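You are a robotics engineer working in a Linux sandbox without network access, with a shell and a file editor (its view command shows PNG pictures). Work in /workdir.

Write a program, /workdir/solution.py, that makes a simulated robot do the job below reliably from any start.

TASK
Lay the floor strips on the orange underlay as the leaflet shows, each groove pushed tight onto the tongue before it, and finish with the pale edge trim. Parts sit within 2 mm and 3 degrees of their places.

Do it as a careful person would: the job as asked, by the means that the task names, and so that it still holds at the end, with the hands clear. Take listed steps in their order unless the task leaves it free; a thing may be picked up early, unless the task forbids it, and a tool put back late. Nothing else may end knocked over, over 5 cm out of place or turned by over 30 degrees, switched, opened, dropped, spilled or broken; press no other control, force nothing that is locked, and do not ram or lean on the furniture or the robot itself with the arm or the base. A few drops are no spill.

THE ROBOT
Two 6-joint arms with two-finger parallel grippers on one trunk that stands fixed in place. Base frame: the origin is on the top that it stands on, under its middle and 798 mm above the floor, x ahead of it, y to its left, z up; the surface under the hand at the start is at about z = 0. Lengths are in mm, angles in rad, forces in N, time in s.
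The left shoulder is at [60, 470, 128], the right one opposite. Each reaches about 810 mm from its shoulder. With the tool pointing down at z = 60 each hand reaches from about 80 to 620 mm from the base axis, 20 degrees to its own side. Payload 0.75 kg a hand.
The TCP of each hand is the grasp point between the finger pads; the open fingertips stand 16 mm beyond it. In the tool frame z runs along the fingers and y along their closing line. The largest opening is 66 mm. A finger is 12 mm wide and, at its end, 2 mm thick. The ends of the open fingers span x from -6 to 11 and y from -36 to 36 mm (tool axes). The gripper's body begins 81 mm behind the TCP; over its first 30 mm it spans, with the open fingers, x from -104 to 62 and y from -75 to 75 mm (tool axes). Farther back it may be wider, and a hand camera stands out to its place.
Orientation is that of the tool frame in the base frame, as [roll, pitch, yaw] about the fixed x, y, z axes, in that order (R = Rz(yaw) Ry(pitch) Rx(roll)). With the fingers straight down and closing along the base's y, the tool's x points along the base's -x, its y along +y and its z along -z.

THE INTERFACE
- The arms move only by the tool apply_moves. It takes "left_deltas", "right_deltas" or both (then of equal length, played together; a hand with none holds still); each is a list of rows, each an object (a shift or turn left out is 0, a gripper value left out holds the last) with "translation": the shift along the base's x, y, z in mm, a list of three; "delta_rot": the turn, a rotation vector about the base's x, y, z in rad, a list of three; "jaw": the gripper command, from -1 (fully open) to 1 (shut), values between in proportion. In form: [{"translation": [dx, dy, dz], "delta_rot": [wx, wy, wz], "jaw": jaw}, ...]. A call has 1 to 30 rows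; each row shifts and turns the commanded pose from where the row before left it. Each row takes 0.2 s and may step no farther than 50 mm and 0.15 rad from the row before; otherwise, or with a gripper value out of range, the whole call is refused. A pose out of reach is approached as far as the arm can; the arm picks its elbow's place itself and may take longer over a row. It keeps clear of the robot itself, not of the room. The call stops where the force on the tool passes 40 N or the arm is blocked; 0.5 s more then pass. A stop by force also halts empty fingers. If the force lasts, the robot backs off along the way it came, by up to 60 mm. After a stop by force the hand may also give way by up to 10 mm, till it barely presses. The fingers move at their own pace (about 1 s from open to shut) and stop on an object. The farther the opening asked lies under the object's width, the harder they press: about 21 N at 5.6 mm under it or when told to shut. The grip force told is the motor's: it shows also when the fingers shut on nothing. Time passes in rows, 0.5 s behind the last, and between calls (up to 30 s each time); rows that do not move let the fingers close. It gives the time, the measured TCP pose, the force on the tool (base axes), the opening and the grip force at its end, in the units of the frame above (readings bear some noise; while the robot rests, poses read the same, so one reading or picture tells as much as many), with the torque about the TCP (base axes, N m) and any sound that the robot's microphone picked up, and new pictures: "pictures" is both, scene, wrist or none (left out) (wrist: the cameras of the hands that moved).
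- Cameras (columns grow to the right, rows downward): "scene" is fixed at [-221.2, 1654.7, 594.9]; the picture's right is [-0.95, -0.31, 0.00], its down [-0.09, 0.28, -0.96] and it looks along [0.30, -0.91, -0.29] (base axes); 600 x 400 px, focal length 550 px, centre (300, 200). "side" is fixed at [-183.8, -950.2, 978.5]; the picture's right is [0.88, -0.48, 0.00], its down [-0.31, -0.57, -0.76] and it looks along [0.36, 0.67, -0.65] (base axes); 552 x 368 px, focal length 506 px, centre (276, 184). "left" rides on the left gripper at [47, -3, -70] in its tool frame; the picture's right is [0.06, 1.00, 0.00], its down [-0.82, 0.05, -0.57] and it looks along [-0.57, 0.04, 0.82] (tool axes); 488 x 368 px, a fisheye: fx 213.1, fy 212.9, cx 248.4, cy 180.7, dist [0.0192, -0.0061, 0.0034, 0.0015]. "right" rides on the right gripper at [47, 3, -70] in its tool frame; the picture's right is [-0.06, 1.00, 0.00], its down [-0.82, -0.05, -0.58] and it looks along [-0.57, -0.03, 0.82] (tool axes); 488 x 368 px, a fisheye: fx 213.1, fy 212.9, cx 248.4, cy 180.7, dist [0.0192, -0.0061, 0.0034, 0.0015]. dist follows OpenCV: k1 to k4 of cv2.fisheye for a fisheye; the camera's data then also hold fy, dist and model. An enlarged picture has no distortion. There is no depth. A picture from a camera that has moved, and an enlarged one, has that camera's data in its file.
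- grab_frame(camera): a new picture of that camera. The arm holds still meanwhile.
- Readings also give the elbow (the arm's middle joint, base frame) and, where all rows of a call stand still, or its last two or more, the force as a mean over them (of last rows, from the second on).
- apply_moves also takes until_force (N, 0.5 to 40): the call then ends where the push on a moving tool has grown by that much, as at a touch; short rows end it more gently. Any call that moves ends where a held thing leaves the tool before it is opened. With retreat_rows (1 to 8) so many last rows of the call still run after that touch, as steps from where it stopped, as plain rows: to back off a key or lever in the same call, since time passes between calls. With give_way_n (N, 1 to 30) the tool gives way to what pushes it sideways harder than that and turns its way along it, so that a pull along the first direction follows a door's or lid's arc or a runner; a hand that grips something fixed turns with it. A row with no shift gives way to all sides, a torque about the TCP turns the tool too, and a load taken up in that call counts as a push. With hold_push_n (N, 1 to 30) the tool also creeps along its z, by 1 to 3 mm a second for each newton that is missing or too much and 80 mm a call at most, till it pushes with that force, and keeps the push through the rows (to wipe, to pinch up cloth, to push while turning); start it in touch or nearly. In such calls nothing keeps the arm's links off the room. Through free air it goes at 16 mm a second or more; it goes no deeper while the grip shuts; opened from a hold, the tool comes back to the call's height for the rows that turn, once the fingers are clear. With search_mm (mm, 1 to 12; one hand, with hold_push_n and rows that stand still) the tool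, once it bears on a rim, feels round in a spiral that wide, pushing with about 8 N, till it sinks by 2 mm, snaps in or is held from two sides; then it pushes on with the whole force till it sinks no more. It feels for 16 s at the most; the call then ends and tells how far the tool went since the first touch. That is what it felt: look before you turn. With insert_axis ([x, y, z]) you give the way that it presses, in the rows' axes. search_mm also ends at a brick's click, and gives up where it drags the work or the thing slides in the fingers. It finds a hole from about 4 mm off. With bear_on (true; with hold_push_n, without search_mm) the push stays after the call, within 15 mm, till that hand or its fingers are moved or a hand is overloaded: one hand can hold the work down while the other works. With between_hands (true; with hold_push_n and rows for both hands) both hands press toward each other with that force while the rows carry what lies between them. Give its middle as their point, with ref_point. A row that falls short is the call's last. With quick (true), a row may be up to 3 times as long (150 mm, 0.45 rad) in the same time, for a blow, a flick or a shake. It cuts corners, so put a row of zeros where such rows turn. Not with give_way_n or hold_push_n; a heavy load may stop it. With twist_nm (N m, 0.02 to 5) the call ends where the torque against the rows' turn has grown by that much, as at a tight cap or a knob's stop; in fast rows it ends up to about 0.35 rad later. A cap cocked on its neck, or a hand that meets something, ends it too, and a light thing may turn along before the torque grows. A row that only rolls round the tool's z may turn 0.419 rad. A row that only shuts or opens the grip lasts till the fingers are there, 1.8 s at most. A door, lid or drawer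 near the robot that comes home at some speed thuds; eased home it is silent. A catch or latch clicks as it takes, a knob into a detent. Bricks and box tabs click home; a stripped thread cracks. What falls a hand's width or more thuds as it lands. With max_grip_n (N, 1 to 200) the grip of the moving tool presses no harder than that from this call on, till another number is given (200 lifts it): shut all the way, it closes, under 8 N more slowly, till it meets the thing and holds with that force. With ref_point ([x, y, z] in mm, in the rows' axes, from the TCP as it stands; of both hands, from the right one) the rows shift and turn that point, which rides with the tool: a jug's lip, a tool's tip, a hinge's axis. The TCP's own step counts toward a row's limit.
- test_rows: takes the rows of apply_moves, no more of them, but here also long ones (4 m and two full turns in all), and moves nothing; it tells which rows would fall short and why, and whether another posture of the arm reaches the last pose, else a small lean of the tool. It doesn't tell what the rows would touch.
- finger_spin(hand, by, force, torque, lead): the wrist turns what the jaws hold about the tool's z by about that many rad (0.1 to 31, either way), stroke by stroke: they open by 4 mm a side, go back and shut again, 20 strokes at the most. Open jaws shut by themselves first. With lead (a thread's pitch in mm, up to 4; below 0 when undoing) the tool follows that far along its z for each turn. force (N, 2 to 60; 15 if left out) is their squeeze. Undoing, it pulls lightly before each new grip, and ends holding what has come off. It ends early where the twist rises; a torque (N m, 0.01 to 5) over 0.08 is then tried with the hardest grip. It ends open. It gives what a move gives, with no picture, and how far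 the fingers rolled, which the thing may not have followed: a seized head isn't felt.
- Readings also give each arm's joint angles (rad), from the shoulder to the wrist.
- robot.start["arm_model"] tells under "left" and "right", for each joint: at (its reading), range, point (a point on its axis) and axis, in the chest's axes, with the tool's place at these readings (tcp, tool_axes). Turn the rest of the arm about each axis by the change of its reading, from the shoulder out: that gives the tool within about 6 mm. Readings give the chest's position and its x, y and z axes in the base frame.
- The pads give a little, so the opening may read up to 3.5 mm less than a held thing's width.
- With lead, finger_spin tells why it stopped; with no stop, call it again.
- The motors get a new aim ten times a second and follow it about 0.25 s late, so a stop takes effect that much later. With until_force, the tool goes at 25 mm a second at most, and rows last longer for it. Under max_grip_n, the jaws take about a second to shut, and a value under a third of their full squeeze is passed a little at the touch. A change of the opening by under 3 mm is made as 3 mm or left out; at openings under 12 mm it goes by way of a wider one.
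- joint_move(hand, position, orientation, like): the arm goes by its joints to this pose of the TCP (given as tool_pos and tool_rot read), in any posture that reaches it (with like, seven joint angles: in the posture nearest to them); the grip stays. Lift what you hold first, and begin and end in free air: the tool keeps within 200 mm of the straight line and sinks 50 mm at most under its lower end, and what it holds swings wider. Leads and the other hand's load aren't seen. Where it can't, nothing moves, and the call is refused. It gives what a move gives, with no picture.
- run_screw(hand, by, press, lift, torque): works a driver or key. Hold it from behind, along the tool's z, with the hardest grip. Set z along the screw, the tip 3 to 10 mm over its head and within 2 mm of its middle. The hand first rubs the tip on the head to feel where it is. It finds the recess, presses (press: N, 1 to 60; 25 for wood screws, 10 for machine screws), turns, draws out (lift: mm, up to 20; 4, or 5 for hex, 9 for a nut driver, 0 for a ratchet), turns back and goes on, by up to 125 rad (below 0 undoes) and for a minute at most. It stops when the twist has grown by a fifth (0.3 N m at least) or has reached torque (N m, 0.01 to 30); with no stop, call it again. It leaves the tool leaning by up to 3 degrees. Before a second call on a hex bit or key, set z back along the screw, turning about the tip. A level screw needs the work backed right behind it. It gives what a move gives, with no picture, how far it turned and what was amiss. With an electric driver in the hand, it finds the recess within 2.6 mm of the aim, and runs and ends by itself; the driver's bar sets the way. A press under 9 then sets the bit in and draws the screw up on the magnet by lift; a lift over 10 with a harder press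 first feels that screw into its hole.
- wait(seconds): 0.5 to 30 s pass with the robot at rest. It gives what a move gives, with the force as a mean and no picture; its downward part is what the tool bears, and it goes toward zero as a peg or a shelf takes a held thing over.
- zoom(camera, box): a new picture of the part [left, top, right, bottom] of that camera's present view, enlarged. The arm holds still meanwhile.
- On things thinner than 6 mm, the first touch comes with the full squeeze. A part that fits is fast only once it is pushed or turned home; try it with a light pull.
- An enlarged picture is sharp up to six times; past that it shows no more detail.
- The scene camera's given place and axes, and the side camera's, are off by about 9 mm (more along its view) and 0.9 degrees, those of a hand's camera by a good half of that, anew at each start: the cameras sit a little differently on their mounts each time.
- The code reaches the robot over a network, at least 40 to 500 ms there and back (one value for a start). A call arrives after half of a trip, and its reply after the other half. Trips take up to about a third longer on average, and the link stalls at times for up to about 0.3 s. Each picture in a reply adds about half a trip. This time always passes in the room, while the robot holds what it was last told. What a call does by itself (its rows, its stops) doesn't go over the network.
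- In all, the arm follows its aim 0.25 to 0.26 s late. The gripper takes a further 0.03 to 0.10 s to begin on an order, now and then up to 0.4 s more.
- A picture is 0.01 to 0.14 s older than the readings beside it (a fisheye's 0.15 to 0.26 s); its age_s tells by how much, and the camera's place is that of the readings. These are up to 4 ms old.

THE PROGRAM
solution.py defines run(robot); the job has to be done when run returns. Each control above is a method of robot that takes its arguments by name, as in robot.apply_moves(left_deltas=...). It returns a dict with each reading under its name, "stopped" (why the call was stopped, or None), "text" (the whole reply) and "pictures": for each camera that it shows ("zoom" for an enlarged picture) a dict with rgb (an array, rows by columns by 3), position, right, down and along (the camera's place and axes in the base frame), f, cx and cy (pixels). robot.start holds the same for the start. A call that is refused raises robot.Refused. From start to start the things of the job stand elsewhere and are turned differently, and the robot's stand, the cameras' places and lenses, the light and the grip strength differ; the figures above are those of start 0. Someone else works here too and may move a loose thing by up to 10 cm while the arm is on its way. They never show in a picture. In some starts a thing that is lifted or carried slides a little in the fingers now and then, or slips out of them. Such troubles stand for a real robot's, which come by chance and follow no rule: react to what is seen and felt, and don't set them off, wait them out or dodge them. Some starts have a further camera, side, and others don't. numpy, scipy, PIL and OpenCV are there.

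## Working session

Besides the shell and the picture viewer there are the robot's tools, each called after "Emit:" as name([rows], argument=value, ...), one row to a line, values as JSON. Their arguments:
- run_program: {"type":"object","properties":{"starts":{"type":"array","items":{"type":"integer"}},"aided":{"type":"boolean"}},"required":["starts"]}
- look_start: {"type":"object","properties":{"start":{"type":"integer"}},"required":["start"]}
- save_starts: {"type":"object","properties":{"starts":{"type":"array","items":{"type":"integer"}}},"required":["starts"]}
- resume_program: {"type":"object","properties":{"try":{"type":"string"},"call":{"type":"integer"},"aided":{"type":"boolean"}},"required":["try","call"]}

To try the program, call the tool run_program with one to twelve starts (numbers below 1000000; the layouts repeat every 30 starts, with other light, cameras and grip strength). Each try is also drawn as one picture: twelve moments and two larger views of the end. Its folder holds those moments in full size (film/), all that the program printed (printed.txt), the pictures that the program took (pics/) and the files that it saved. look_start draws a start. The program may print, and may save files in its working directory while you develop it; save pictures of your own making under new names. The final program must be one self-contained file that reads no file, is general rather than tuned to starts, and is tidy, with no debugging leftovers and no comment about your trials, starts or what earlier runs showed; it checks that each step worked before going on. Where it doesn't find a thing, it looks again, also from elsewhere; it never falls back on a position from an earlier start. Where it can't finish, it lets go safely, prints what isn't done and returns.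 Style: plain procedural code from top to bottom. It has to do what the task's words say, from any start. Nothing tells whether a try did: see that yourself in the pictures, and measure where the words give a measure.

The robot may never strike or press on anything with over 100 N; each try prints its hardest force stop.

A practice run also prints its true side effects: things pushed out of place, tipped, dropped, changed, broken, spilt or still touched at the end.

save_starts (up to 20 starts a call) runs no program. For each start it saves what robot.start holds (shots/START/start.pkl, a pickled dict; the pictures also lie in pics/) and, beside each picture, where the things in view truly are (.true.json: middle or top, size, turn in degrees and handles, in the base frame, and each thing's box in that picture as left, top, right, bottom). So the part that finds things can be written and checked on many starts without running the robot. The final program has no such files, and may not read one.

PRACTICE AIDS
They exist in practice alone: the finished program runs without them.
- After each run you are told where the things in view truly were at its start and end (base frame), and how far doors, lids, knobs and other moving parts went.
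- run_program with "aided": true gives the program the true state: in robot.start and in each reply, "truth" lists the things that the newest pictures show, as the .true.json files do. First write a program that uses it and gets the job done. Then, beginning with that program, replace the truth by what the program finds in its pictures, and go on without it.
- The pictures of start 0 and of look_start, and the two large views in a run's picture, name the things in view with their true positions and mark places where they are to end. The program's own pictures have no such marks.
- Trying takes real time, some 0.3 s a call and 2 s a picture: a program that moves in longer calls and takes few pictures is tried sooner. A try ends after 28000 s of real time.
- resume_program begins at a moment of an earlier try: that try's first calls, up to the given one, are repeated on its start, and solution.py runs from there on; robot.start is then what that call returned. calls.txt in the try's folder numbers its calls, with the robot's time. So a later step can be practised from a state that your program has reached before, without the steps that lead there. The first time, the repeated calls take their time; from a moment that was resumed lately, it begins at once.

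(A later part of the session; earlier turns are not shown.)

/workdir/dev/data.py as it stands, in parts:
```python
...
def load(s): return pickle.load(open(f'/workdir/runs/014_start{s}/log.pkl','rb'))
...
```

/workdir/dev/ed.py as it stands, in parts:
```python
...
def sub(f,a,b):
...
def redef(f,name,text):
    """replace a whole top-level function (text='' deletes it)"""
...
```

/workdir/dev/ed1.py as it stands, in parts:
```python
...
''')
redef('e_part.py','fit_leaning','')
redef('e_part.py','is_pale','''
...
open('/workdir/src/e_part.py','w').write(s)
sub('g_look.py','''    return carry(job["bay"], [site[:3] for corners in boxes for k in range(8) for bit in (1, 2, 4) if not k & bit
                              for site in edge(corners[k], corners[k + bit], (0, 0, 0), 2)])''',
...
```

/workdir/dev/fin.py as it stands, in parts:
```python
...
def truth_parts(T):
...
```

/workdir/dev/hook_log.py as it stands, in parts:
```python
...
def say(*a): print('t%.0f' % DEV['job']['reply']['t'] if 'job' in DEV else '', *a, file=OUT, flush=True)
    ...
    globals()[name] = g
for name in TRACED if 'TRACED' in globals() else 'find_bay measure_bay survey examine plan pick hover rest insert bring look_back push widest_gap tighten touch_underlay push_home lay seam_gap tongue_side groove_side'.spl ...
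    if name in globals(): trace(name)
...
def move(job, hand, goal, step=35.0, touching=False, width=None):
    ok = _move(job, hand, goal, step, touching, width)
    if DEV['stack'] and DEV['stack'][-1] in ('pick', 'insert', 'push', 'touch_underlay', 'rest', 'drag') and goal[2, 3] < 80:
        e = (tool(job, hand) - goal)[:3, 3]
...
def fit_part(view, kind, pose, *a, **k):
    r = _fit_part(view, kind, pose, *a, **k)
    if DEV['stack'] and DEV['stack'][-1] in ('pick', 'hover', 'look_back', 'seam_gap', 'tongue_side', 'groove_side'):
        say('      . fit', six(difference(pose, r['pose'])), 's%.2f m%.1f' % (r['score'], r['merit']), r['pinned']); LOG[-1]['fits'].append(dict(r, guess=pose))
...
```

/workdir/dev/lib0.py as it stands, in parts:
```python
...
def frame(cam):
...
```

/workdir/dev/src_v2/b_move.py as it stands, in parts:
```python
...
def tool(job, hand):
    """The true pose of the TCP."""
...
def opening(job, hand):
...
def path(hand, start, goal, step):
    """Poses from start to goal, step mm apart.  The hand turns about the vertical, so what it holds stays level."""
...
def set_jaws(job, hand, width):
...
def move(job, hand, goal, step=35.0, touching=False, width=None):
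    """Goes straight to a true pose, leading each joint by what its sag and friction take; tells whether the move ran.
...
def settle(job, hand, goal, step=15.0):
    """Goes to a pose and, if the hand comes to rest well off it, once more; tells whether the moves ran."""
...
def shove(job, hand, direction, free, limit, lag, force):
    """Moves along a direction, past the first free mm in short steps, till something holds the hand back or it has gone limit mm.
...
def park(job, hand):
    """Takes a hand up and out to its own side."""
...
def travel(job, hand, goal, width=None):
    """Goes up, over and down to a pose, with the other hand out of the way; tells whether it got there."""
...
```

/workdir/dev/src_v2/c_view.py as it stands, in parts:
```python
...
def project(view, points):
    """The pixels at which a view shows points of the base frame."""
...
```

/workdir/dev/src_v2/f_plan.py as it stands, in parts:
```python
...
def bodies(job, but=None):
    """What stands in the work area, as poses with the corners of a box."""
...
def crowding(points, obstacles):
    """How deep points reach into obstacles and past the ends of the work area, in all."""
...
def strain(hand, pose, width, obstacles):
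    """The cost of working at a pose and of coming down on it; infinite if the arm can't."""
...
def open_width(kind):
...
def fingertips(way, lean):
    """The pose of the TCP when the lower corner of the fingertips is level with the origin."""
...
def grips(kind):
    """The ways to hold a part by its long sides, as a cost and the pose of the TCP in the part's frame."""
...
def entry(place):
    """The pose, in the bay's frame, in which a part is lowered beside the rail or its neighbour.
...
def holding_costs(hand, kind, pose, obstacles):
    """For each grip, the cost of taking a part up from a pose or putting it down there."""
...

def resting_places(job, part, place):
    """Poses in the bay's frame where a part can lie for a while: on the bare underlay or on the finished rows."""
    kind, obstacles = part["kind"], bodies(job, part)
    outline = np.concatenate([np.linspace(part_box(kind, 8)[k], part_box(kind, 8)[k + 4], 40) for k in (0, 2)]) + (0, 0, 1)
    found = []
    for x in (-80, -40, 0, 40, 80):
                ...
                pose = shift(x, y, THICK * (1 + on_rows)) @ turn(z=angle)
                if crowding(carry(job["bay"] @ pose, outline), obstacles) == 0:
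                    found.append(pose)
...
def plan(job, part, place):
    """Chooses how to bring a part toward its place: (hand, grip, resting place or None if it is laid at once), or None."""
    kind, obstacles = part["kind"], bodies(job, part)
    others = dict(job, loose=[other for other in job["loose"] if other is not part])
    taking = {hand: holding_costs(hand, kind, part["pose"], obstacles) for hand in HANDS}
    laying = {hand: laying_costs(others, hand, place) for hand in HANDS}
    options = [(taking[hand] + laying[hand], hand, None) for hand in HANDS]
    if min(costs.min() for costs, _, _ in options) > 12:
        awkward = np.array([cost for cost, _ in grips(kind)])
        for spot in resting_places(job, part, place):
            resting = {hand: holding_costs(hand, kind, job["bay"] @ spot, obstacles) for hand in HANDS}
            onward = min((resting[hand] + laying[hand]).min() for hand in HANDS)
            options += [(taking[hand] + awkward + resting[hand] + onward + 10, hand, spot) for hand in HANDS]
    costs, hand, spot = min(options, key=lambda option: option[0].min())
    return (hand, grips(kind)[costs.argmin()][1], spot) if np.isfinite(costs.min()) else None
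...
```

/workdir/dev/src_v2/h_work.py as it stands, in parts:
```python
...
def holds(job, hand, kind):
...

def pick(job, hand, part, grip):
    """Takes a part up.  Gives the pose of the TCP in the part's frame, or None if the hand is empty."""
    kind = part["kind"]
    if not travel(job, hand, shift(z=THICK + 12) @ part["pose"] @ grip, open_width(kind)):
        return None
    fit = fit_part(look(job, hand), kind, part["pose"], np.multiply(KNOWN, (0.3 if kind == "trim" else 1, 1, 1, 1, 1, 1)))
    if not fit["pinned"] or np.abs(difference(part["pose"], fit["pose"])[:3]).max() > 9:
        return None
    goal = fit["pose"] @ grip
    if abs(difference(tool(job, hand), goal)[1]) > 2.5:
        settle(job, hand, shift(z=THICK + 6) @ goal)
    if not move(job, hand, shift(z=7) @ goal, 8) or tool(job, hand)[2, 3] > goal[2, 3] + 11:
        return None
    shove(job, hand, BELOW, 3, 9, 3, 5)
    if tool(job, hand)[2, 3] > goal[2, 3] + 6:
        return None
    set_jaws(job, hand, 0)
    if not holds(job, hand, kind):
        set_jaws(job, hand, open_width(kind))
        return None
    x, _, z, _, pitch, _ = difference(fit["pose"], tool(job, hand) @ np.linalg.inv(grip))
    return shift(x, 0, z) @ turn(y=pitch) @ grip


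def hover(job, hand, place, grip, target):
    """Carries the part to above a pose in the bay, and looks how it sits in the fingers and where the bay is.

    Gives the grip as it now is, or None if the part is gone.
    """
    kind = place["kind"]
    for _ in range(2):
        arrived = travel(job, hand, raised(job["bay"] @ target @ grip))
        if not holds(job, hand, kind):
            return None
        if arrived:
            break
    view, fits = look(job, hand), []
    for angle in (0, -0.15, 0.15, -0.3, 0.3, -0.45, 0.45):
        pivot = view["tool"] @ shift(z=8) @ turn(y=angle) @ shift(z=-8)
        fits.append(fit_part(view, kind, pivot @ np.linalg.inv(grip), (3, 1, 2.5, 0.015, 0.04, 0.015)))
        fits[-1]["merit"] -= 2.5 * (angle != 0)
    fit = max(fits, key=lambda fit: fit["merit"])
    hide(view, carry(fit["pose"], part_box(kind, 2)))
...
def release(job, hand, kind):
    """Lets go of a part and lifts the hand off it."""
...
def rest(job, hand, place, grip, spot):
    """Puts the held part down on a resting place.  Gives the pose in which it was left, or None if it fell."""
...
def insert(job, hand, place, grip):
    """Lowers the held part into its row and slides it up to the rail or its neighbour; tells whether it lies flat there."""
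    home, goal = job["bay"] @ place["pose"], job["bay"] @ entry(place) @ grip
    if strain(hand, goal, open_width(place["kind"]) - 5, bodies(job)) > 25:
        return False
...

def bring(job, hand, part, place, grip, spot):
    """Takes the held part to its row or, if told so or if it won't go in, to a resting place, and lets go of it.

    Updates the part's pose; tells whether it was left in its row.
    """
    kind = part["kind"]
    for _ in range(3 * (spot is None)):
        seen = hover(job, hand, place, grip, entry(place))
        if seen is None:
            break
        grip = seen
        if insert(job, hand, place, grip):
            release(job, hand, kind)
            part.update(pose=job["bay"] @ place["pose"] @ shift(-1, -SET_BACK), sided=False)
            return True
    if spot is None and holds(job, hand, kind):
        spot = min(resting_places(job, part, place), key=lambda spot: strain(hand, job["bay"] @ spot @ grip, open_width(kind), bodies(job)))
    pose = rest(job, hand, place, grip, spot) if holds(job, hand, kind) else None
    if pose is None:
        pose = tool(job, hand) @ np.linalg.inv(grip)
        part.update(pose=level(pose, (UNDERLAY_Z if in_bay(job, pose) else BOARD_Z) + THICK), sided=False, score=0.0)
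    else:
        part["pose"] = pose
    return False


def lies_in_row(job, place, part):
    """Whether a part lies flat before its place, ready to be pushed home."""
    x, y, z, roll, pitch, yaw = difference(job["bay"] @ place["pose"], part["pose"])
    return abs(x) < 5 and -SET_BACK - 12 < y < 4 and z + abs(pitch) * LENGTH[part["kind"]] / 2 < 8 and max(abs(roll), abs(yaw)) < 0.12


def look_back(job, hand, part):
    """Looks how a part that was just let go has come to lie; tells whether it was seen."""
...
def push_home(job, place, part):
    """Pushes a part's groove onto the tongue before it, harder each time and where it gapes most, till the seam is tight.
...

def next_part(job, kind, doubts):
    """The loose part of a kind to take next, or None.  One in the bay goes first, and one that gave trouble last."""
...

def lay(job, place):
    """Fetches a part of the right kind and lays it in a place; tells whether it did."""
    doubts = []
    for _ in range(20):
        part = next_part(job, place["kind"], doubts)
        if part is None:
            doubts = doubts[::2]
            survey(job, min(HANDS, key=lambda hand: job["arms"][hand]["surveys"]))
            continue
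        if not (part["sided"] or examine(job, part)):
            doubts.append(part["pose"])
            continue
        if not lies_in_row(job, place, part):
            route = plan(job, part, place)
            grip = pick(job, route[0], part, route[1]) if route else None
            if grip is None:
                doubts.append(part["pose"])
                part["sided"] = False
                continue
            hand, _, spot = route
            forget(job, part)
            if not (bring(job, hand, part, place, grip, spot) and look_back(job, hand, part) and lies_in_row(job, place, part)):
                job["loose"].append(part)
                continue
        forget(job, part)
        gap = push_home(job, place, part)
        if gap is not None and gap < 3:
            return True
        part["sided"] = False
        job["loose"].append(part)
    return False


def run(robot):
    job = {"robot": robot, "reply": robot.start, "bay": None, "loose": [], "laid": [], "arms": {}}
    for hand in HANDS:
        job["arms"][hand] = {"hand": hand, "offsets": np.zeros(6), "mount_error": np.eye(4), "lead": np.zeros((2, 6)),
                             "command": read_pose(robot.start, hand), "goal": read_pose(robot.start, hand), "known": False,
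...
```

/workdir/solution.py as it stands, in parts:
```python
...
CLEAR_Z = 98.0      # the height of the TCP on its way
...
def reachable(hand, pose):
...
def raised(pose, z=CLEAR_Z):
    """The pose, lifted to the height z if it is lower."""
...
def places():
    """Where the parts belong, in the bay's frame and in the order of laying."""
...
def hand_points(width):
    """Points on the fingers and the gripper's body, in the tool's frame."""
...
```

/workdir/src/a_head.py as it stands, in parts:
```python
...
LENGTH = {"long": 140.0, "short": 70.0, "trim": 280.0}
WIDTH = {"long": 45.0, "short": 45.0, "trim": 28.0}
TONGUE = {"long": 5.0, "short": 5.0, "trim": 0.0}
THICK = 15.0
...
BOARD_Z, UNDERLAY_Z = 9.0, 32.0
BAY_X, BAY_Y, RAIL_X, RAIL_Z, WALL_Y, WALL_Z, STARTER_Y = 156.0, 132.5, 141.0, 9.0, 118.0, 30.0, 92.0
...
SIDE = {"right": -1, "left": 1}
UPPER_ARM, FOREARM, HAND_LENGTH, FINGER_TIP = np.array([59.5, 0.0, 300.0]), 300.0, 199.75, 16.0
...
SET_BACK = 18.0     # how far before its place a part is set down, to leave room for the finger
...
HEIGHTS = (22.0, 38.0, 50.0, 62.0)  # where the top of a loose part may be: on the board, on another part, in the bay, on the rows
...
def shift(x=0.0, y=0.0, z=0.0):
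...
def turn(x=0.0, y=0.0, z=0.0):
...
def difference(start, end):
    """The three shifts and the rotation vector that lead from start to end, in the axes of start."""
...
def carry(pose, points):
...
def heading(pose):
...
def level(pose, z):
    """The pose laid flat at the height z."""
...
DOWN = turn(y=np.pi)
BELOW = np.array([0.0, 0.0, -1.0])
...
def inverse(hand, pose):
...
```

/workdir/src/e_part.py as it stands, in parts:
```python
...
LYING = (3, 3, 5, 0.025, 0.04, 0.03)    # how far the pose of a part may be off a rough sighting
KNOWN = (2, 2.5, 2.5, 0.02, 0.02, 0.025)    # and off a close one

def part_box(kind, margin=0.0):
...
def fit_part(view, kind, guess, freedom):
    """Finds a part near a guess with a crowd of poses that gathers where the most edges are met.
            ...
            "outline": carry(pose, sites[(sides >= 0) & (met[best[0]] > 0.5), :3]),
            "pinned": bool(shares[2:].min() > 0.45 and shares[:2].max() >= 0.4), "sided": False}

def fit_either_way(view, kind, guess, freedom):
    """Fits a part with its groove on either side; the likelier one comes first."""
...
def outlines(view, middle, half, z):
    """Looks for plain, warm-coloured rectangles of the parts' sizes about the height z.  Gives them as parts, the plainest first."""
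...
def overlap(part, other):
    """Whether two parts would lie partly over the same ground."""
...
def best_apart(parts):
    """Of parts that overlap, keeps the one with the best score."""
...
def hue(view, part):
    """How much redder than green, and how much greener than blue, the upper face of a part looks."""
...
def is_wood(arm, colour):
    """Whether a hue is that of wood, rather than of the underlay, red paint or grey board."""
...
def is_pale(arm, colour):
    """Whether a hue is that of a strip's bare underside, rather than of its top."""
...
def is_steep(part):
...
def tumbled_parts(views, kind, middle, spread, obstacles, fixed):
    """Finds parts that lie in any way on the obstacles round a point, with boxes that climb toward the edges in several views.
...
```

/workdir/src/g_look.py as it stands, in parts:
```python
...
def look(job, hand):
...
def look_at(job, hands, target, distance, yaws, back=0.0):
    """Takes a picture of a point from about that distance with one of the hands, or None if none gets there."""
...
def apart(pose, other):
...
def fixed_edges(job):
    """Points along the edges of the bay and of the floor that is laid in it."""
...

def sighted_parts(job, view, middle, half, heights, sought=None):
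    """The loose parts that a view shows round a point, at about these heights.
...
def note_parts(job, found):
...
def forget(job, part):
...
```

```bash
cd /workdir/dev && cat > ed2.py <<'E'
from ed import *
redef('g_look.py','sighted_parts','''
def loose_ones(job, view, fits):
    """Of the parts fitted to a view, those that are of wood, lie on the ground and are more than edges of the bay and its floor."""
    fixed = cKDTree(project(view, fixed_edges(job)))

    def is_loose(part):
        new = (fixed.query(project(view, part["outline"]))[0] > 2.5).sum()
        floor = UNDERLAY_Z if in_bay(job, part["pose"], 20) else 0
        return new > 0.3 * (LENGTH[part["kind"]] / 4 + 14) and floor + 6 < part["pose"][2, 3] < UNDERLAY_Z + 60

    return [part for part in fits if part["pinned"] and is_wood(job["arms"][view["hand"]], hue(view, part)) and is_loose(part)]


def sighted_parts(job, view, middle, half, heights):
    """The loose parts that a view shows lying round a point, at about these heights."""
    rough = [part for z in heights for part in outlines(view, middle, half, z) if is_wood(job["arms"][view["hand"]], hue(view, part))]
    fits = [fit_either_way(view, part["kind"], part["pose"], LYING)[0] for part in rough]
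    return loose_ones(job, view, [part for part in fits if part["score"] > 0.48])
''')
redef('g_look.py','in_bay','''
def in_bay(job, pose, margin=0.0):
    return bool((np.abs(difference(job["bay"], pose)[:2]) + margin < (BAY_X, BAY_Y)).all())
''')
redef('g_look.py','examine','''
def nearest_match(job, part, found):
    """Of sighted parts, the one that is likeliest to be this part and is no other known one, or None."""
    same = [fit for fit in best_apart(found) if fit["kind"] == part["kind"] and apart(fit["pose"], part["pose"]) < 130
            and not any(other["kind"] == fit["kind"] and apart(fit["pose"], other["pose"]) < 16 for other in job["loose"])]
    return min(same, key=lambda fit: apart(fit["pose"], part["pose"]) - 300 * fit["score"], default=None)


def trace_tumbled(job, part):
    """Looks from all round for a part that may lie in any way near its last place, and updates its pose; tells whether it was found."""
    middle, views = part["pose"][:2, 3], []
    for spread, yaws in ((45, (0, 1.6)), (70, (0.8, -0.8))):
        views += filter(None, [look_at(job, HANDS, carry(shift(*middle, 40) @ turn(z=yaw), (0, aside, 0)), 150, [yaw])
                               for yaw in yaws for aside in (-spread - 20, spread + 20)])
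        found = tumbled_parts(views, part["kind"], middle, spread, bodies(job), fixed_edges(job)) if views else []
        fit = nearest_match(job, part, [fit for fit in found if fit["score"] > 0.47
                                        and any(is_wood(job["arms"][view["hand"]], hue(view, fit)) for view in views)])
        if fit:
            part["pose"] = fit["pose"]
            return True
    return False


def is_upside_down(job, view, part):
    """A strip tells by its pale underside.  The trim tells by its groove, which has changed sides since it fell."""
    if part["kind"] == "trim":
        return bool(part["pose"][:3, 0] @ job["trim_axis"] < 0)
    return bool(is_pale(job["arms"][view["hand"]], hue(view, part)))


def examine(job, part):
    """Finds a part again and, unless it stands steeply, sees from close by where its groove and its top are; tells whether it could."""
    kind, misses, traced = part["kind"], 2 * part.pop("fallen", False), False
    for aside in (0, 18, -18, 0, 18, -18, 0):
        forget(job, part)
        if misses == 2 and not traced and trace_tumbled(job, part):
            misses, traced = 0, True
            if is_steep(part):
                job["loose"].append(part)
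                return True
        yaw = heading(part["pose"]) + 1.1 * misses
        distance = 170 if misses else 120 if kind == "trim" else 75
        view = look_at(job, HANDS, carry(part["pose"], (0, aside, 0)), distance, [yaw, yaw + np.pi], max(LENGTH[kind] - 130, 0) / 2)
        found = loose_ones(job, view, fit_either_way(view, kind, part["pose"], LEANING if traced else LYING)[:1]) if view else []
        if view and not (traced and found):
            found = [fit for fit in found if fit["score"] > 0.45]
            found += sighted_parts(job, view, part["pose"][:2, 3], 220, HEIGHTS if misses else [part["pose"][2, 3]])
        fit, others = nearest_match(job, part, found), [fit for fit in found if fit["score"] > 0.65]
        if not fit:
            note_parts(job, others)
            misses += 1
            if misses > 3 or (misses == 1 and not traced and any(overlap(part, other) for other in others) and part["score"] < 1):
                return False
            continue
        centred, misses = apart(fit["pose"], part["pose"]) < 22 and overlap(fit, part) and not misses, 0
        part.update(fit, score=1.0)
        note_parts(job, [part] + others)
        if centred and (groove_side(job, part) if kind == "trim" else tongue_side(job, view, part)):
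            part.update(sided=True, flipped=is_upside_down(job, view, part))
            return True
    return False
''')
sub('e_part.py','''KNOWN = (2, 2.5''','''LEANING = (3, 3, 5, 0.08, 0.06, 0.03)   # if the part may lean
KNOWN = (2, 2.5''')
sub('e_part.py','''    # and off a close one''','''    # and off a close sighting''')

redef('h_work.py','pick','''
def pick(job, hand, part, grip):
    """Takes a part up.  Gives the pose of the TCP in the part's frame, or None if the hand is empty."""
    kind = part["kind"]
    if not travel(job, hand, part["pose"] @ shift(z=THICK + 12) @ grip, open_width(kind)):
        return None
    fit = fit_part(look(job, hand), kind, part["pose"], np.multiply(KNOWN, (0.3 if kind == "trim" else 1, 1, 1, 1, 1, 1)))
    if not fit["pinned"] or np.abs(difference(part["pose"], fit["pose"])[:3]).max() > 9:
        return None

    def miss():
        return difference(fit["pose"], tool(job, hand) @ np.linalg.inv(grip))

    if abs(miss()[1]) > 2.5:
        settle(job, hand, fit["pose"] @ shift(z=THICK + 6) @ grip)
    if not move(job, hand, fit["pose"] @ shift(z=7) @ grip, 8) or miss()[2] > 11:
        return None
    shove(job, hand, -fit["pose"][:3, 2], 3, 9, 3, 5)
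    if miss()[2] > 6:
        return None
    set_jaws(job, hand, 0)
    if not holds(job, hand, kind):
        set_jaws(job, hand, open_width(kind))
        return None
    x, _, z, _, pitch, _ = miss()
    return shift(x, 0, z) @ turn(y=pitch) @ grip


def drag(job, part):
    """Presses the shut fingers on a part and draws it toward free ground; one that stands steeply falls over."""
    route = plan_drag(job, part)
    if route:
        hand, touch, way = route
        if travel(job, hand, shift(z=22) @ touch, 0) and shove(job, hand, BELOW, 12, 34, 6, 6):
            move(job, hand, shift(*way) @ job["arms"][hand]["goal"], 5, touching=True)
            part["pose"] = shift(*way) @ part["pose"]
    part.update(sided=False, fallen=True)


def turn_over(job, hand, part, grip):
    """Passes a part that is held upside down to the other hand, which comes from the opposite side.

    Gives the hand that should now hold it, and its grip.
    """
    kind, other = part["kind"], HANDS[hand == HANDS[0]]
    upright = {each: shift(330, 150 * SIDE[each], 175) @ DOWN for each in HANDS}
    if not (travel(job, hand, upright[hand]) and move(job, hand, shift(330, 0, 175) @ turn(x=-SIDE[hand] * np.pi / 2) @ DOWN)):
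        return hand, grip
    pose = tool(job, hand) @ np.linalg.inv(grip) @ shift(z=-THICK) @ turn(y=np.pi)
    x = carry(grip, (0, 0, FINGER_TIP))[0]
    taking = max((shift(np.copysign(33, x) - x, -TONGUE[kind] / 2, 1 - THICK) @ fingertips(way, 0) for way in (0, np.pi)),
                 key=lambda taking: (pose @ taking)[:3, 0] @ DOWN[:3, 0])
    job["arms"][other]["parked"] = False
    if move(job, other, upright[other], width=66) and move(job, other, pose @ shift(z=THICK + 28) @ taking) and holds(job, hand, kind):
        fit = fit_part(look(job, other), kind, pose, (2 if kind == "trim" else 5, 5, 5, 0.04, 0.04, 0.04))
        if fit["pinned"] and settle(job, other, fit["pose"] @ shift(z=THICK + 8) @ taking) and move(job, other, fit["pose"] @ taking, 8):
            set_jaws(job, other, 0)
    if holds(job, other, kind):
        hand, other, grip, part["flipped"] = other, hand, taking, False
    set_jaws(job, other, 66)
    move(job, other, tool(job, other) @ shift(z=-60))
    move(job, other, upright[other])
    park(job, other)
    move(job, hand, upright[hand])
    return hand, grip
''')
sub('h_work.py','''    for angle in (0, -0.15, 0.15, -0.3, 0.3, -0.45, 0.45):
        pivot = view["tool"] @ shift(z=8) @ turn(y=angle) @ shift(z=-8)
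        fits.append(fit_part(view, kind, pivot @ np.linalg.inv(grip), (3, 1, 2.5, 0.015, 0.04, 0.015)))
        fits[-1]["merit"] -= 2.5 * (angle != 0)
''','''    for roll, pitch in [(0, pitch) for pitch in (0, -0.15, 0.15, -0.3, 0.3, -0.45, 0.45)] + [(-0.28, 0), (0.28, 0)]:
        pivot = view["tool"] @ shift(z=8) @ turn(roll, pitch) @ shift(z=-8)
        fits.append(fit_part(view, kind, pivot @ np.linalg.inv(grip), (3, 1, 2.5, 0.04 if roll else 0.015, 0.04, 0.015)))
        fits[-1]["merit"] -= 2.5 * (pitch != 0) + 4 * (roll != 0)
''')
sub('h_work.py','''    if strain(hand, goal, open_width(place["kind"]) - 5, bodies(job)) > 25:''','''    if abs(grip[2, 1]) > 0.12 or strain(hand, goal, open_width(place["kind"]) - 5, bodies(job)) > 25:''')
redef('h_work.py','bring','''
def bring(job, hand, part, place, grip, spot):
    """Takes the held part to its row or, if told so or if it won't go in, to a resting place, and lets go of it.

    Updates the part's pose; tells whether it was left in its row.
    """
    kind, tries = part["kind"], 3 * (spot is None)
    if part["flipped"]:
        (hand, grip), tries, part["sided"] = turn_over(job, hand, part, grip), 0, False
    for _ in range(tries):
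        seen = hover(job, hand, place, grip, entry(place))
        if seen is None:
            break
        grip = seen
        if insert(job, hand, place, grip):
            release(job, hand, kind)
            part.update(pose=job["bay"] @ place["pose"] @ shift(-1, -SET_BACK), sided=False)
            return True
    if spot is None:
        spot = min(resting_places(job, part, place), key=lambda spot: strain(hand, job["bay"] @ spot @ grip, open_width(kind), bodies(job)))
    pose = rest(job, hand, place, grip, spot) if holds(job, hand, kind) else None
    if pose is None:
        if opening(job, hand) > THICK - 6 and travel(job, hand, job["bay"] @ spot @ shift(z=50) @ grip):
            shove(job, hand, BELOW, 6, 52, 3, 5)
            release(job, hand, kind)
        pose = tool(job, hand) @ np.linalg.inv(grip)
        pose = level(pose, (UNDERLAY_Z if in_bay(job, pose) else BOARD_Z) + THICK)
        part.update(sided=False, fallen=True)
    part["pose"] = pose
    if kind == "trim":
        job["trim_axis"] = pose[:3, 0] * (-1 if part["flipped"] else 1)
    return False
''')
redef('h_work.py','next_part','''
def doubted(part, doubts):
    return sum(apart(part["pose"], pose) < 20 for pose in doubts)


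def next_part(job, kind, doubts):
    """The loose part of a kind to take next, or None.  One that fell or lies in the bay goes first, and one that gave trouble last."""
    def cost(part):
        urgent = part.get("fallen") or in_bay(job, part["pose"], -30)
        return min(awkwardness(job, part), 40) + 25 * doubted(part, doubts) - 20 * part["score"] - 100 * urgent

    return min((part for part in job["loose"] if part["kind"] == kind and doubted(part, doubts) < 5), key=cost, default=None)
''')
sub('h_work.py','''        if not lies_in_row(job, place, part):
            route''','''        if part["flipped"] if not is_steep(part) and lies_in_row(job, place, part) else False:
            pass
        if not lies_in_row(job, place, part):
            route''')
redef('h_work.py','lay','''
def lay(job, place):
    """Fetches a part of the right kind and lays it in a place; tells whether it did."""
    doubts = []
    for _ in range(25):
        part = next_part(job, place["kind"], doubts)
        if part is None:
            doubts = doubts[::2]
            survey(job, min(HANDS, key=lambda hand: job["arms"][hand]["surveys"]))
            continue
        if not (part["sided"] or examine(job, part)):
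            doubts.append(part["pose"])
            continue
        if not lies_in_row(job, place, part):
            if is_steep(part) or awkwardness(job, part) > 16 - 9 * doubted(part, doubts) > -10:
                doubts.append(part["pose"])
                drag(job, part)
                continue
            route = plan(job, part, place)
            grip = pick(job, route[0], part, route[1]) if route else None
            if grip is None:
                doubts.append(part["pose"])
                part["sided"] = False
                continue
            hand, _, spot = route
            forget(job, part)
            if not (bring(job, hand, part, place, grip, spot) and look_back(job, hand, part) and lies_in_row(job, place, part)):
                job["loose"].append(part)
                continue
        forget(job, part)
        gap = push_home(job, place, part)
        if gap is not None and gap < 3:
            return True
        part["sided"] = False
        job["loose"].append(part)
    return False
''')
sub('h_work.py','''    return abs(x) < 5 and -SET_BACK - 12 < y < 4 and z + abs(pitch) * LENGTH[part["kind"]] / 2 < 8 and max(abs(roll), abs(yaw)) < 0.12''',
'''    flat = z + abs(pitch) * LENGTH[part["kind"]] / 2 < 8 and abs(roll) < 0.12
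    return flat and abs(x) < 5 and -SET_BACK - 12 < y < 4 and abs(yaw) < 0.12 and not part["flipped"]''')
sub('h_work.py','''"laid": [], "arms": {}}''','''"laid": [], "trim_axis": np.zeros(3), "arms": {}}''')
sub('f_plan.py','''def resting_places(''','''def awkwardness(job, part):
    """The cost of the easiest way to take a part up."""
    return min(holding_costs(hand, part["kind"], part["pose"], bodies(job, part)).min() for hand in HANDS)


def swept(kind, margin):
    """Points just above the ground along both long sides of a lying part, in its frame."""
    corners = part_box(kind, margin)
    return np.concatenate([np.linspace(corners[k], corners[k + 4], 40) for k in (0, 2)]) + (0, 0, 1)


def plan_drag(job, part):
    """Chooses the hand, the pose in which it presses on a part's uppermost face, and the way to draw the part; or None."""
    kind, pose, obstacles = part["kind"], part["pose"], bodies(job, part)
    if is_steep(part):
        ways = [side * 40 * pose[:3, 2] * (1, 1, 0) / np.linalg.norm(pose[:2, 2]) for side in (1, -1)]
        costs = [-200 * pose[2, 2], 0]
    else:
        ways = [30 * np.array([np.cos(angle), np.sin(angle), 0]) for angle in heading(pose) + np.arange(8) * np.pi / 4]
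        costs = [min(min(holding_costs(hand, kind, shift(*way) @ pose, obstacles).min() for hand in HANDS), 60) for way in ways]
    bumps = [sum(crowding(carry(pose, swept(kind, 0)) + share * way + (0, 0, 3), obstacles) for share in (0.4, 0.7, 1.2)) for way in ways]
    way, axis = ways[np.add(costs, bumps).argmin()], np.abs(pose[2, :3]).argmax()
    top = carry(pose, (0, 0, -THICK / 2)) + pose[:3, axis] * np.sign(pose[2, axis]) * (LENGTH[kind], WIDTH[kind], THICK)[axis] / 2
    touches = [(hand, shift(*top) @ fingertips(heading(pose) + k * np.pi / 2, lean), lean)
               for hand in HANDS for k in range(4) for lean in (0, -0.25, 0.25, -0.5)]
    costs = [sum(strain(hand, shift(*share * way) @ touch, 0, obstacles) for share in (0, 1)) + 20 * lean ** 2 for hand, touch, lean in touches]
    return (*touches[np.argmin(costs)][:2], way) if np.isfinite(min(costs)) else None


def resting_places(''')
sub('f_plan.py','''    outline = np.concatenate([np.linspace(part_box(kind, 8)[k], part_box(kind, 8)[k + 4], 40) for k in (0, 2)]) + (0, 0, 1)
''','')
sub('f_plan.py','carry(job["bay"] @ pose, outline)','carry(job["bay"] @ pose, swept(kind, 8))')
sub('f_plan.py','''    """Chooses how to bring a part toward its place: (hand, grip, resting place or None if it is laid at once), or None."""''',
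'''    """Chooses how to bring a part toward its place: (hand, grip, resting place or None if it is laid at once), or None.

    A part that lies upside down is taken off its middle, to leave room for the other hand.
    """''')
sub('f_plan.py','''    if min(costs.min() for costs, _, _ in options) > 12:
        awkward = np.array([cost for cost, _ in grips(kind)])
''','''    awkward = np.array([cost for cost, _ in grips(kind)])
    if part["flipped"]:
        central = np.array([abs(carry(grip, (0, 0, FINGER_TIP))[0]) < 5 for _, grip in grips(kind)])
        options = [(taking[hand] + awkward + 1000 * central, hand, None) for hand in HANDS]
    elif min(costs.min() for costs, _, _ in options) > 12:
''')
E
python3 ed2.py && cat > k2.py <<'E'
from lg import *
for hand in HANDS:
    up=shift(330,150*SIDE[hand],175)@DOWN;park_=shift(270,400*SIDE[hand],220)@DOWN
    for lean in (0,.5,-.5):
        g=shift(330,0,175)@turn(z=lean)@turn(x=-SIDE[hand]*np.pi/2)@DOWN
        for a,b in ((up,g),(g@shift(z=-60),up)):
            P=path(hand,a,b,35);Q=np.array([inverse(hand,p) for p in [a]+P]);print(hand,lean,len(P),np.abs(np.diff(Q,axis=0)).max(0),Q[0],Q[-1],Q[:,4].min().round(2))
E
python3 -W ignore k2.py
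cat > k3.py <<'E'
from fin import *
import json
for s in range(30):
    try: T=json.load(open(glob.glob(f'/workdir/shots/{s}/pics/000_scene.true.json')[0]))
    except Exception as e: print(s,'-');continue
    if isinstance(T,dict): T=T.get('things',T)
    bay,P=truth_parts(T)
    job=dict(bay=bay,laid=[],loose=[dict(kind=k,pose=p) for k,p,t in P])
    print(s,np.array([awkwardness(job,p) for p in job['loose']]).round(1))
E
python3 -W ignore k3.py
```

```text
right 0 13 [0.02 0.07 0.06 0.25 0.11 0.23] [ 0.87  0.21  1.48 -0.    1.46  0.87] [ 0.79  0.38  1.96  2.18  1.04 -0.94] 0.72
right 0 13 [0.03 0.07 0.07 0.23 0.12 0.22] [ 0.66  0.29  2.12  2.1   1.15 -0.96] [0.87 0.21 1.48 0.   1.46 0.87] 0.78
right 0.5 13 [0.03 0.08 0.06 0.17 0.1  0.16] [ 0.87  0.21  1.48 -0.    1.46  0.87] [ 0.68  0.61  1.55  1.67  1.42 -0.59] 1.03
right 0.5 13 [0.04 0.08 0.05 0.16 0.1  0.16] [ 0.55  0.59  1.59  1.6   1.53 -0.6 ] [ 0.87  0.21  1.48 -0.    1.46  0.87] 1.07
right -0.5 13 [0.04 0.08 0.07 0.64 0.18 0.6 ] [ 0.87  0.21  1.48 -0.    1.46  0.87] [ 1.04  0.29  2.12  3.1   0.84 -1.54] 0.3
right -0.5 13 [0.05 0.08 0.09 0.6  0.2  0.56] [ 1.03  0.15  2.35  3.09  0.93 -1.54] [0.87 0.21 1.48 0.   1.46 0.87] 0.33
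left 0 13 [0.02 0.07 0.06 0.25 0.11 0.23] [-0.87  0.21  1.48  0.    1.46 -0.87] [-0.79  0.38  1.96 -2.18  1.04  0.94] 0.72
left 0 13 [0.03 0.07 0.07 0.23 0.12 0.22] [-0.66  0.29  2.12 -2.1   1.15  0.96] [-0.87  0.21  1.48 -0.    1.46 -0.87] 0.78
left 0.5 13 [0.04 0.08 0.07 0.64 0.18 0.6 ] [-0.87  0.21  1.48  0.    1.46 -0.87] [-1.04  0.29  2.12 -3.1   0.84  1.54] 0.3
left 0.5 13 [0.05 0.08 0.09 0.6  0.2  0.56] [-1.03  0.15  2.35 -3.09  0.93  1.54] [-0.87  0.21  1.48 -0.    1.46 -0.87] 0.33
left -0.5 13 [0.03 0.08 0.06 0.17 0.1  0.16] [-0.87  0.21  1.48  0.    1.46 -0.87] [-0.68  0.61  1.55 -1.67  1.42  0.59] 1.03
left -0.5 13 [0.04 0.08 0.05 0.16 0.1  0.16] [-0.55  0.59  1.59 -1.6   1.53  0.6 ] [-0.87  0.21  1.48 -0.    1.46 -0.87] 1.07
0 [0. 0. 0. 0. 0. 0. 0. 0. 0. 0. 0.]
1 [0. 0. 0. 0. 0. 0. 0. 0. 0. 0. 0.]
2 [0. 0. 0. 0. 0. 0. 0. 0. 0. 0. 0.]
3 [0. 0. 0. 0. 0. 0. 0. 0. 0. 0. 0.]
4 [0. 0. 0. 0. 0. 0. 0. 0. 0. 0. 0.]
5 [0.  0.  0.  0.  0.  0.  0.  1.1 0.  0.  0. ]
6 [0. 0. 0. 0. 0. 0. 0. 0. 0. 0. 0.]
7 [0. 0. 0. 0. 0. 0. 0. 0. 0. 0. 0.]
8 [0. 0. 0. 0. 0. 0. 0. 0. 0. 0. 0.]
9 [0. 0. 0. 0. 0. 0. 0. 0. 0. 0. 0.]
10 [0. 0. 0. 0. 0. 0. 0. 0. 0. 0. 0.]
11 [0. 0. 0. 0. 0. 0. 0. 0. 0. 0. 0.]
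12 [0. 0. 0. 0. 0. 0. 0. 0. 0. 0. 0.]
13 [0. 0. 0. 0. 0. 0. 0. 0. 0. 0. 0.]
14 [0. 0. 0. 0. 0. 0. 0. 0. 0. 0. 0.]
15 [0.  0.  0.  0.  0.  0.  0.  0.1 0.  0.  0. ]
16 [0. 0. 0. 0. 0. 0. 0. 0. 0. 0. 0.]
17 [0. 0. 0. 0. 0. 0. 0. 0. 0. 0. 0.]
18 [0. 0. 0. 0. 0. 0. 0. 0. 0. 1. 0.]
19 [0. 0. 0. 0. 0. 0. 0. 0. 0. 0. 0.]
20 [0. 0. 0. 0. 0. 0. 0. 0. 0. 0. 0.]
21 [0. 0. 0. 0. 0. 0. 0. 0. 0. 0. 0.]
22 [0. 0. 0. 0. 0. 0. 0. 0. 0. 0. 0.]
23 [0. 0. 0. 0. 0. 0. 0. 0. 0. 0. 0.]
24 [0. 0. 0. 0. 0. 0. 0. 0. 0. 0. 0.]
25 [0. 0. 0. 0. 0. 0. 0. 0. 0. 0. 0.]
26 [0. 0. 0. 0. 0. 0. 0. 0. 0. 0. 0.]
27 [0. 0. 0. 0. 0. 0. 0. 0. 0. 0. 0.]
28 [0. 0. 0. 0. 0. 0. 0. 0. 0. 0. 0.]
29 [0. 0. 0. 0. 0. 0. 0. 0. 0. 0. 0.]
```

```bash
cd /workdir/dev && cat > ed3.py <<'E'
from ed import *
sub('h_work.py','''    if not (travel(job, hand, upright[hand]) and move(job, hand, shift(330, 0, 175) @ turn(x=-SIDE[hand] * np.pi / 2) @ DOWN)):
''','''    offering = shift(330, 0, 175) @ turn(x=-SIDE[hand] * np.pi / 2) @ DOWN @ turn(y=grip[2, 0] / 2)
    if not (travel(job, hand, upright[hand]) and move(job, hand, offering)):
''')
sub('h_work.py','''            if is_steep(part) or awkwardness(job, part) > 16 - 9 * doubted(part, doubts) > -10:
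''','''            trouble = doubted(part, doubts)
            if is_steep(part) or (trouble < 3 and awkwardness(job, part) > 16 - 9 * trouble):
''')
sub('h_work.py','part.get("fallen")','part["fallen"]')
sub('e_part.py','''>= 0.4), "sided": False}''','''>= 0.4), "sided": False, "flipped": False, "fallen": False}''')
sub('g_look.py','''    kind, misses, traced = part["kind"], 2 * part.pop("fallen", False), False
''','''    kind, misses, traced = part["kind"], 2 * part["fallen"], False
    part["fallen"] = False
''')
E
python3 ed3.py
sed -i "s/seam_gap tongue_side groove_side'/seam_gap tongue_side groove_side trace_tumbled drag plan_drag turn_over is_upside_down'/; s/'touch_underlay', 'rest', 'drag') and goal\[2, 3\] < 80/'touch_underlay', 'rest', 'drag') and goal[2, 3] < 110 or 'turn_over' in DEV['stack']/; s/in ('pick', 'hover', 'look_back',/in ('pick', 'turn_over', 'hover', 'look_back',/" hook_log.py
cat >> hook_log.py <<'E'
def true_near(part):
    T = [t for t in DEV.get('truth') or [] if part['kind'] in t['name']]
    t = min(T, key=lambda t: np.linalg.norm(part['pose'][:2, 3] - t['centre'][:2]), default=None)
    return '%s y%d tilt %d' % (t['centre'], t['yaw'] - 90, t['tilt']) if t else ''
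_trace_tumbled, _tumbled_parts, _examine = trace_tumbled, tumbled_parts, examine
def tumbled_parts(*a):
    r = _tumbled_parts(*a); say('   tumbled', *['%.2f(%d,%d,%d t%d)' % (p['score'], *carry(p['pose'], (0, 0, -7.5)), np.degrees(np.arccos(p['pose'][2, 2]))) for p in r[:4]]); LOG[-1]['fits'] = [dict(p, merit=p['score']) for p in r[:1]]; return r
def examine(job, part):
    fell = part['fallen']; r = _examine(job, part)
    if fell or not r or part['flipped'] or part['pose'][2, 2] < .99:
        say('   FOUND' if r else '   LOST', carry(part['pose'], (0, 0, -7.5)), 'tilt %d' % np.degrees(np.arccos(min(part['pose'][2, 2], 1))), 'flipped' * part['flipped'], 'awk %.0f' % min(awkwardness(job, part), 999), '| true', true_near(part))
    return r
E
cat > hook_stress.py <<'E'


def edge_spot(job, rng):
    u, w = rng.uniform(-1, 1), rng.normal(0, 14); front = places()[len(job['laid'])]['front']
    x, y = [(150 * u, 150 + w), (150 * u, 150 + w), (150 * u, -142 + w), (165 + w, 130 * u), (-165 + w, 130 * u), (130 * u, front + w), (130 * u, front - 30 + w)][rng.integers(7)]
    return job['bay'] @ shift(x, y) @ turn(z=rng.integers(4) * np.pi / 2 + rng.normal(0, .25))
_bring = bring
def bring(job, hand, part, place, grip, spot):
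    rng = DEV.setdefault('rng', np.random.default_rng(int(job['bay'][0, 3] * 1000)))
    n, kind = len(job['laid']), part['kind']
    if n in DEV.setdefault('done', set()) or rng.random() > P_EVENT: return _bring(job, hand, part, place, grip, spot)
    DEV['done'].add(n)
    if abs(carry(grip, (0, 0, FINGER_TIP))[0]) > 8 and rng.random() < P_FLIP:
        say('EVENT flip'); part['flipped'] = True
        r = _bring(job, hand, part, place, grip, None)
        if kind == 'trim': job['trim_axis'] = -job['trim_axis']
        return r
    for _ in range(2000):
        tilt = [(0, 0), (rng.uniform(.9, 1.3), 0), (-rng.uniform(.9, 1.3), 0), (0, rng.uniform(.8, 1.2)), (0, -rng.uniform(.8, 1.2))][rng.integers(5 if kind == 'short' else 3)]
        flat = edge_spot(job, rng); goal = flat @ turn(*tilt) @ grip; goal[2, 3] = 108 if any(tilt) else CLEAR_Z
        above = raised(flat @ grip, 115); above[:2, 3] = goal[:2, 3]
        if all(reachable(hand, p) for p in [above] + path(hand, above, goal, 30)) and reachable(hand, goal) and crowding(carry(goal, hand_points(66)), bodies(job)) < 1 and 160 < flat[0, 3] < 520: break
    say('EVENT drop', kind, np.round(tilt, 1), difference(job['bay'], flat)[:2])
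    travel(job, hand, above); move(job, hand, goal); set_jaws(job, hand, 66); move(job, hand, shift(z=25) @ above)
    part.update(pose=level(flat, 40), sided=False, fallen=True)
    if kind == 'trim': job['trim_axis'] = flat[:3, 0]
    return False
P_EVENT, P_FLIP = 0.75, 0.5
E
cd .. && dev/build.sh dev/hook_log.py dev/hook_stress.py && python3 -m pyflakes solution.py 2>/dev/null | head
```

```text
1671 solution.py
```

Emit:
run_program(starts=[160,163], aided=true)

```text
start 160: the program ran to its end; ended at 4012 s after 2096 calls; force stops 1, the hardest at 43 N; side effects: none; picture: runs/022_start160/film.png
truly, at the start (base frame, mm): sample bay middle [307.0, -58.0, 36.0], turned -6.0 degrees; long floor strip middle [288.0, -257.0, 17.0], turned 81.0 degrees; long floor strip middle [290.0, -373.0, 17.0], turned -89.0 degrees; short floor strip middle [295.0, 231.0, 17.0], turned -54.0 degrees; long floor strip middle [306.0, -502.0, 17.0], turned -45.0 degrees; short floor strip middle [316.0, 360.0, 15.0], turned 36.0 degrees; long floor strip middle [460.0, -293.0, 17.0], turned -89.0 degrees; long floor strip middle [460.0, -373.0, 17.0], turned -92.0 degrees; short floor strip middle [497.0, 259.0, 17.0], turned 22.0 degrees; long floor strip middle [460.0, -453.0, 17.0], turned -92.0 degrees; short floor strip middle [415.0, 383.0, 12.0], turned -146.0 degrees; pale edge trim middle [365.0, 125.0, 17.0], turned -90.0 degrees; grey work board middle [495.0, -80.0, 5.0], turned -90.0 degrees; leaflet middle [684.0, -80.0, 142.0], turned -90.0 degrees
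truly, at the end (base frame, mm): sample bay middle [303.0, -36.0, 36.0], turned -12.0 degrees; long floor strip middle [247.0, 44.0, 40.0], turned 78.0 degrees; long floor strip middle [367.0, -73.0, 40.0], turned 78.0 degrees; short floor strip middle [410.0, -36.0, 40.0], turned 78.0 degrees; long floor strip middle [289.0, -102.0, 40.0], turned 78.0 degrees; short floor strip middle [204.0, 8.0, 40.0], turned 78.0 degrees; long floor strip middle [385.0, 16.0, 40.0], turned 78.0 degrees; long floor strip middle [229.0, -44.0, 40.0], turned 78.0 degrees; short floor strip middle [344.0, 125.0, 23.0], turned 81.0 degrees; long floor strip middle [307.0, -14.0, 40.0], turned 78.0 degrees; short floor strip middle [184.0, -86.0, 40.0], turned 78.0 degrees; pale edge trim middle [367.0, 161.0, 17.0], turned -95.0 degrees; grey work board middle [495.0, -80.0, 5.0], turned -90.0 degrees
Not done: the short part of row 4 is not in its place.
Not done: the trim part of row 5 is not in its place.

start 163: the program ran to its end; ended at 1420 s after 986 calls; force stops 0; side effects: none; picture: runs/022_start163/film.png
truly, at the start (base frame, mm): sample bay middle [350.0, -30.0, 36.0], turned -90.0 degrees; long floor strip middle [290.0, -243.0, 17.0], turned -92.0 degrees; long floor strip middle [290.0, -323.0, 17.0], turned -89.0 degrees; short floor strip middle [295.0, 257.0, 17.0], turned -92.0 degrees; long floor strip middle [290.0, -403.0, 17.0], turned -89.0 degrees; short floor strip middle [284.0, 358.0, 17.0], turned 118.0 degrees; long floor strip middle [460.0, -243.0, 17.0], turned -89.0 degrees; long floor strip middle [460.0, -323.0, 17.0], turned -92.0 degrees; short floor strip middle [405.0, 257.0, 17.0], turned -89.0 degrees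; long floor strip middle [490.0, -467.0, 15.0], turned 68.0 degrees; short floor strip middle [449.0, 353.0, 17.0], turned 177.0 degrees; pale edge trim middle [432.0, 160.0, 17.0], turned -92.0 degrees; grey work board middle [495.0, -30.0, 5.0], turned -90.0 degrees; leaflet middle [684.0, -30.0, 142.0], turned -90.0 degrees
truly, at the end (base frame, mm): sample bay middle [351.0, -29.0, 36.0], turned -90.0 degrees; long floor strip middle [284.0, -28.0, 40.0], turned 0.0 degrees; long floor strip middle [419.0, -98.0, 40.0], turned 0.0 degrees; short floor strip middle [284.0, 77.0, 40.0], turned 0.0 degrees; long floor strip middle [374.0, -28.0, 40.0], turned 0.0 degrees; short floor strip middle [374.0, 76.0, 40.0], turned 0.0 degrees; long floor strip middle [329.0, 41.0, 40.0], turned 0.0 degrees; long floor strip middle [419.0, 42.0, 40.0], turned 0.0 degrees; short floor strip middle [284.0, -135.0, 40.0], turned 0.0 degrees; long floor strip middle [329.0, -99.0, 40.0], turned 0.0 degrees; short floor strip middle [374.0, -134.0, 40.0], turned 0.0 degrees; pale edge trim middle [250.0, -30.0, 40.0], turned 0.0 degrees
```

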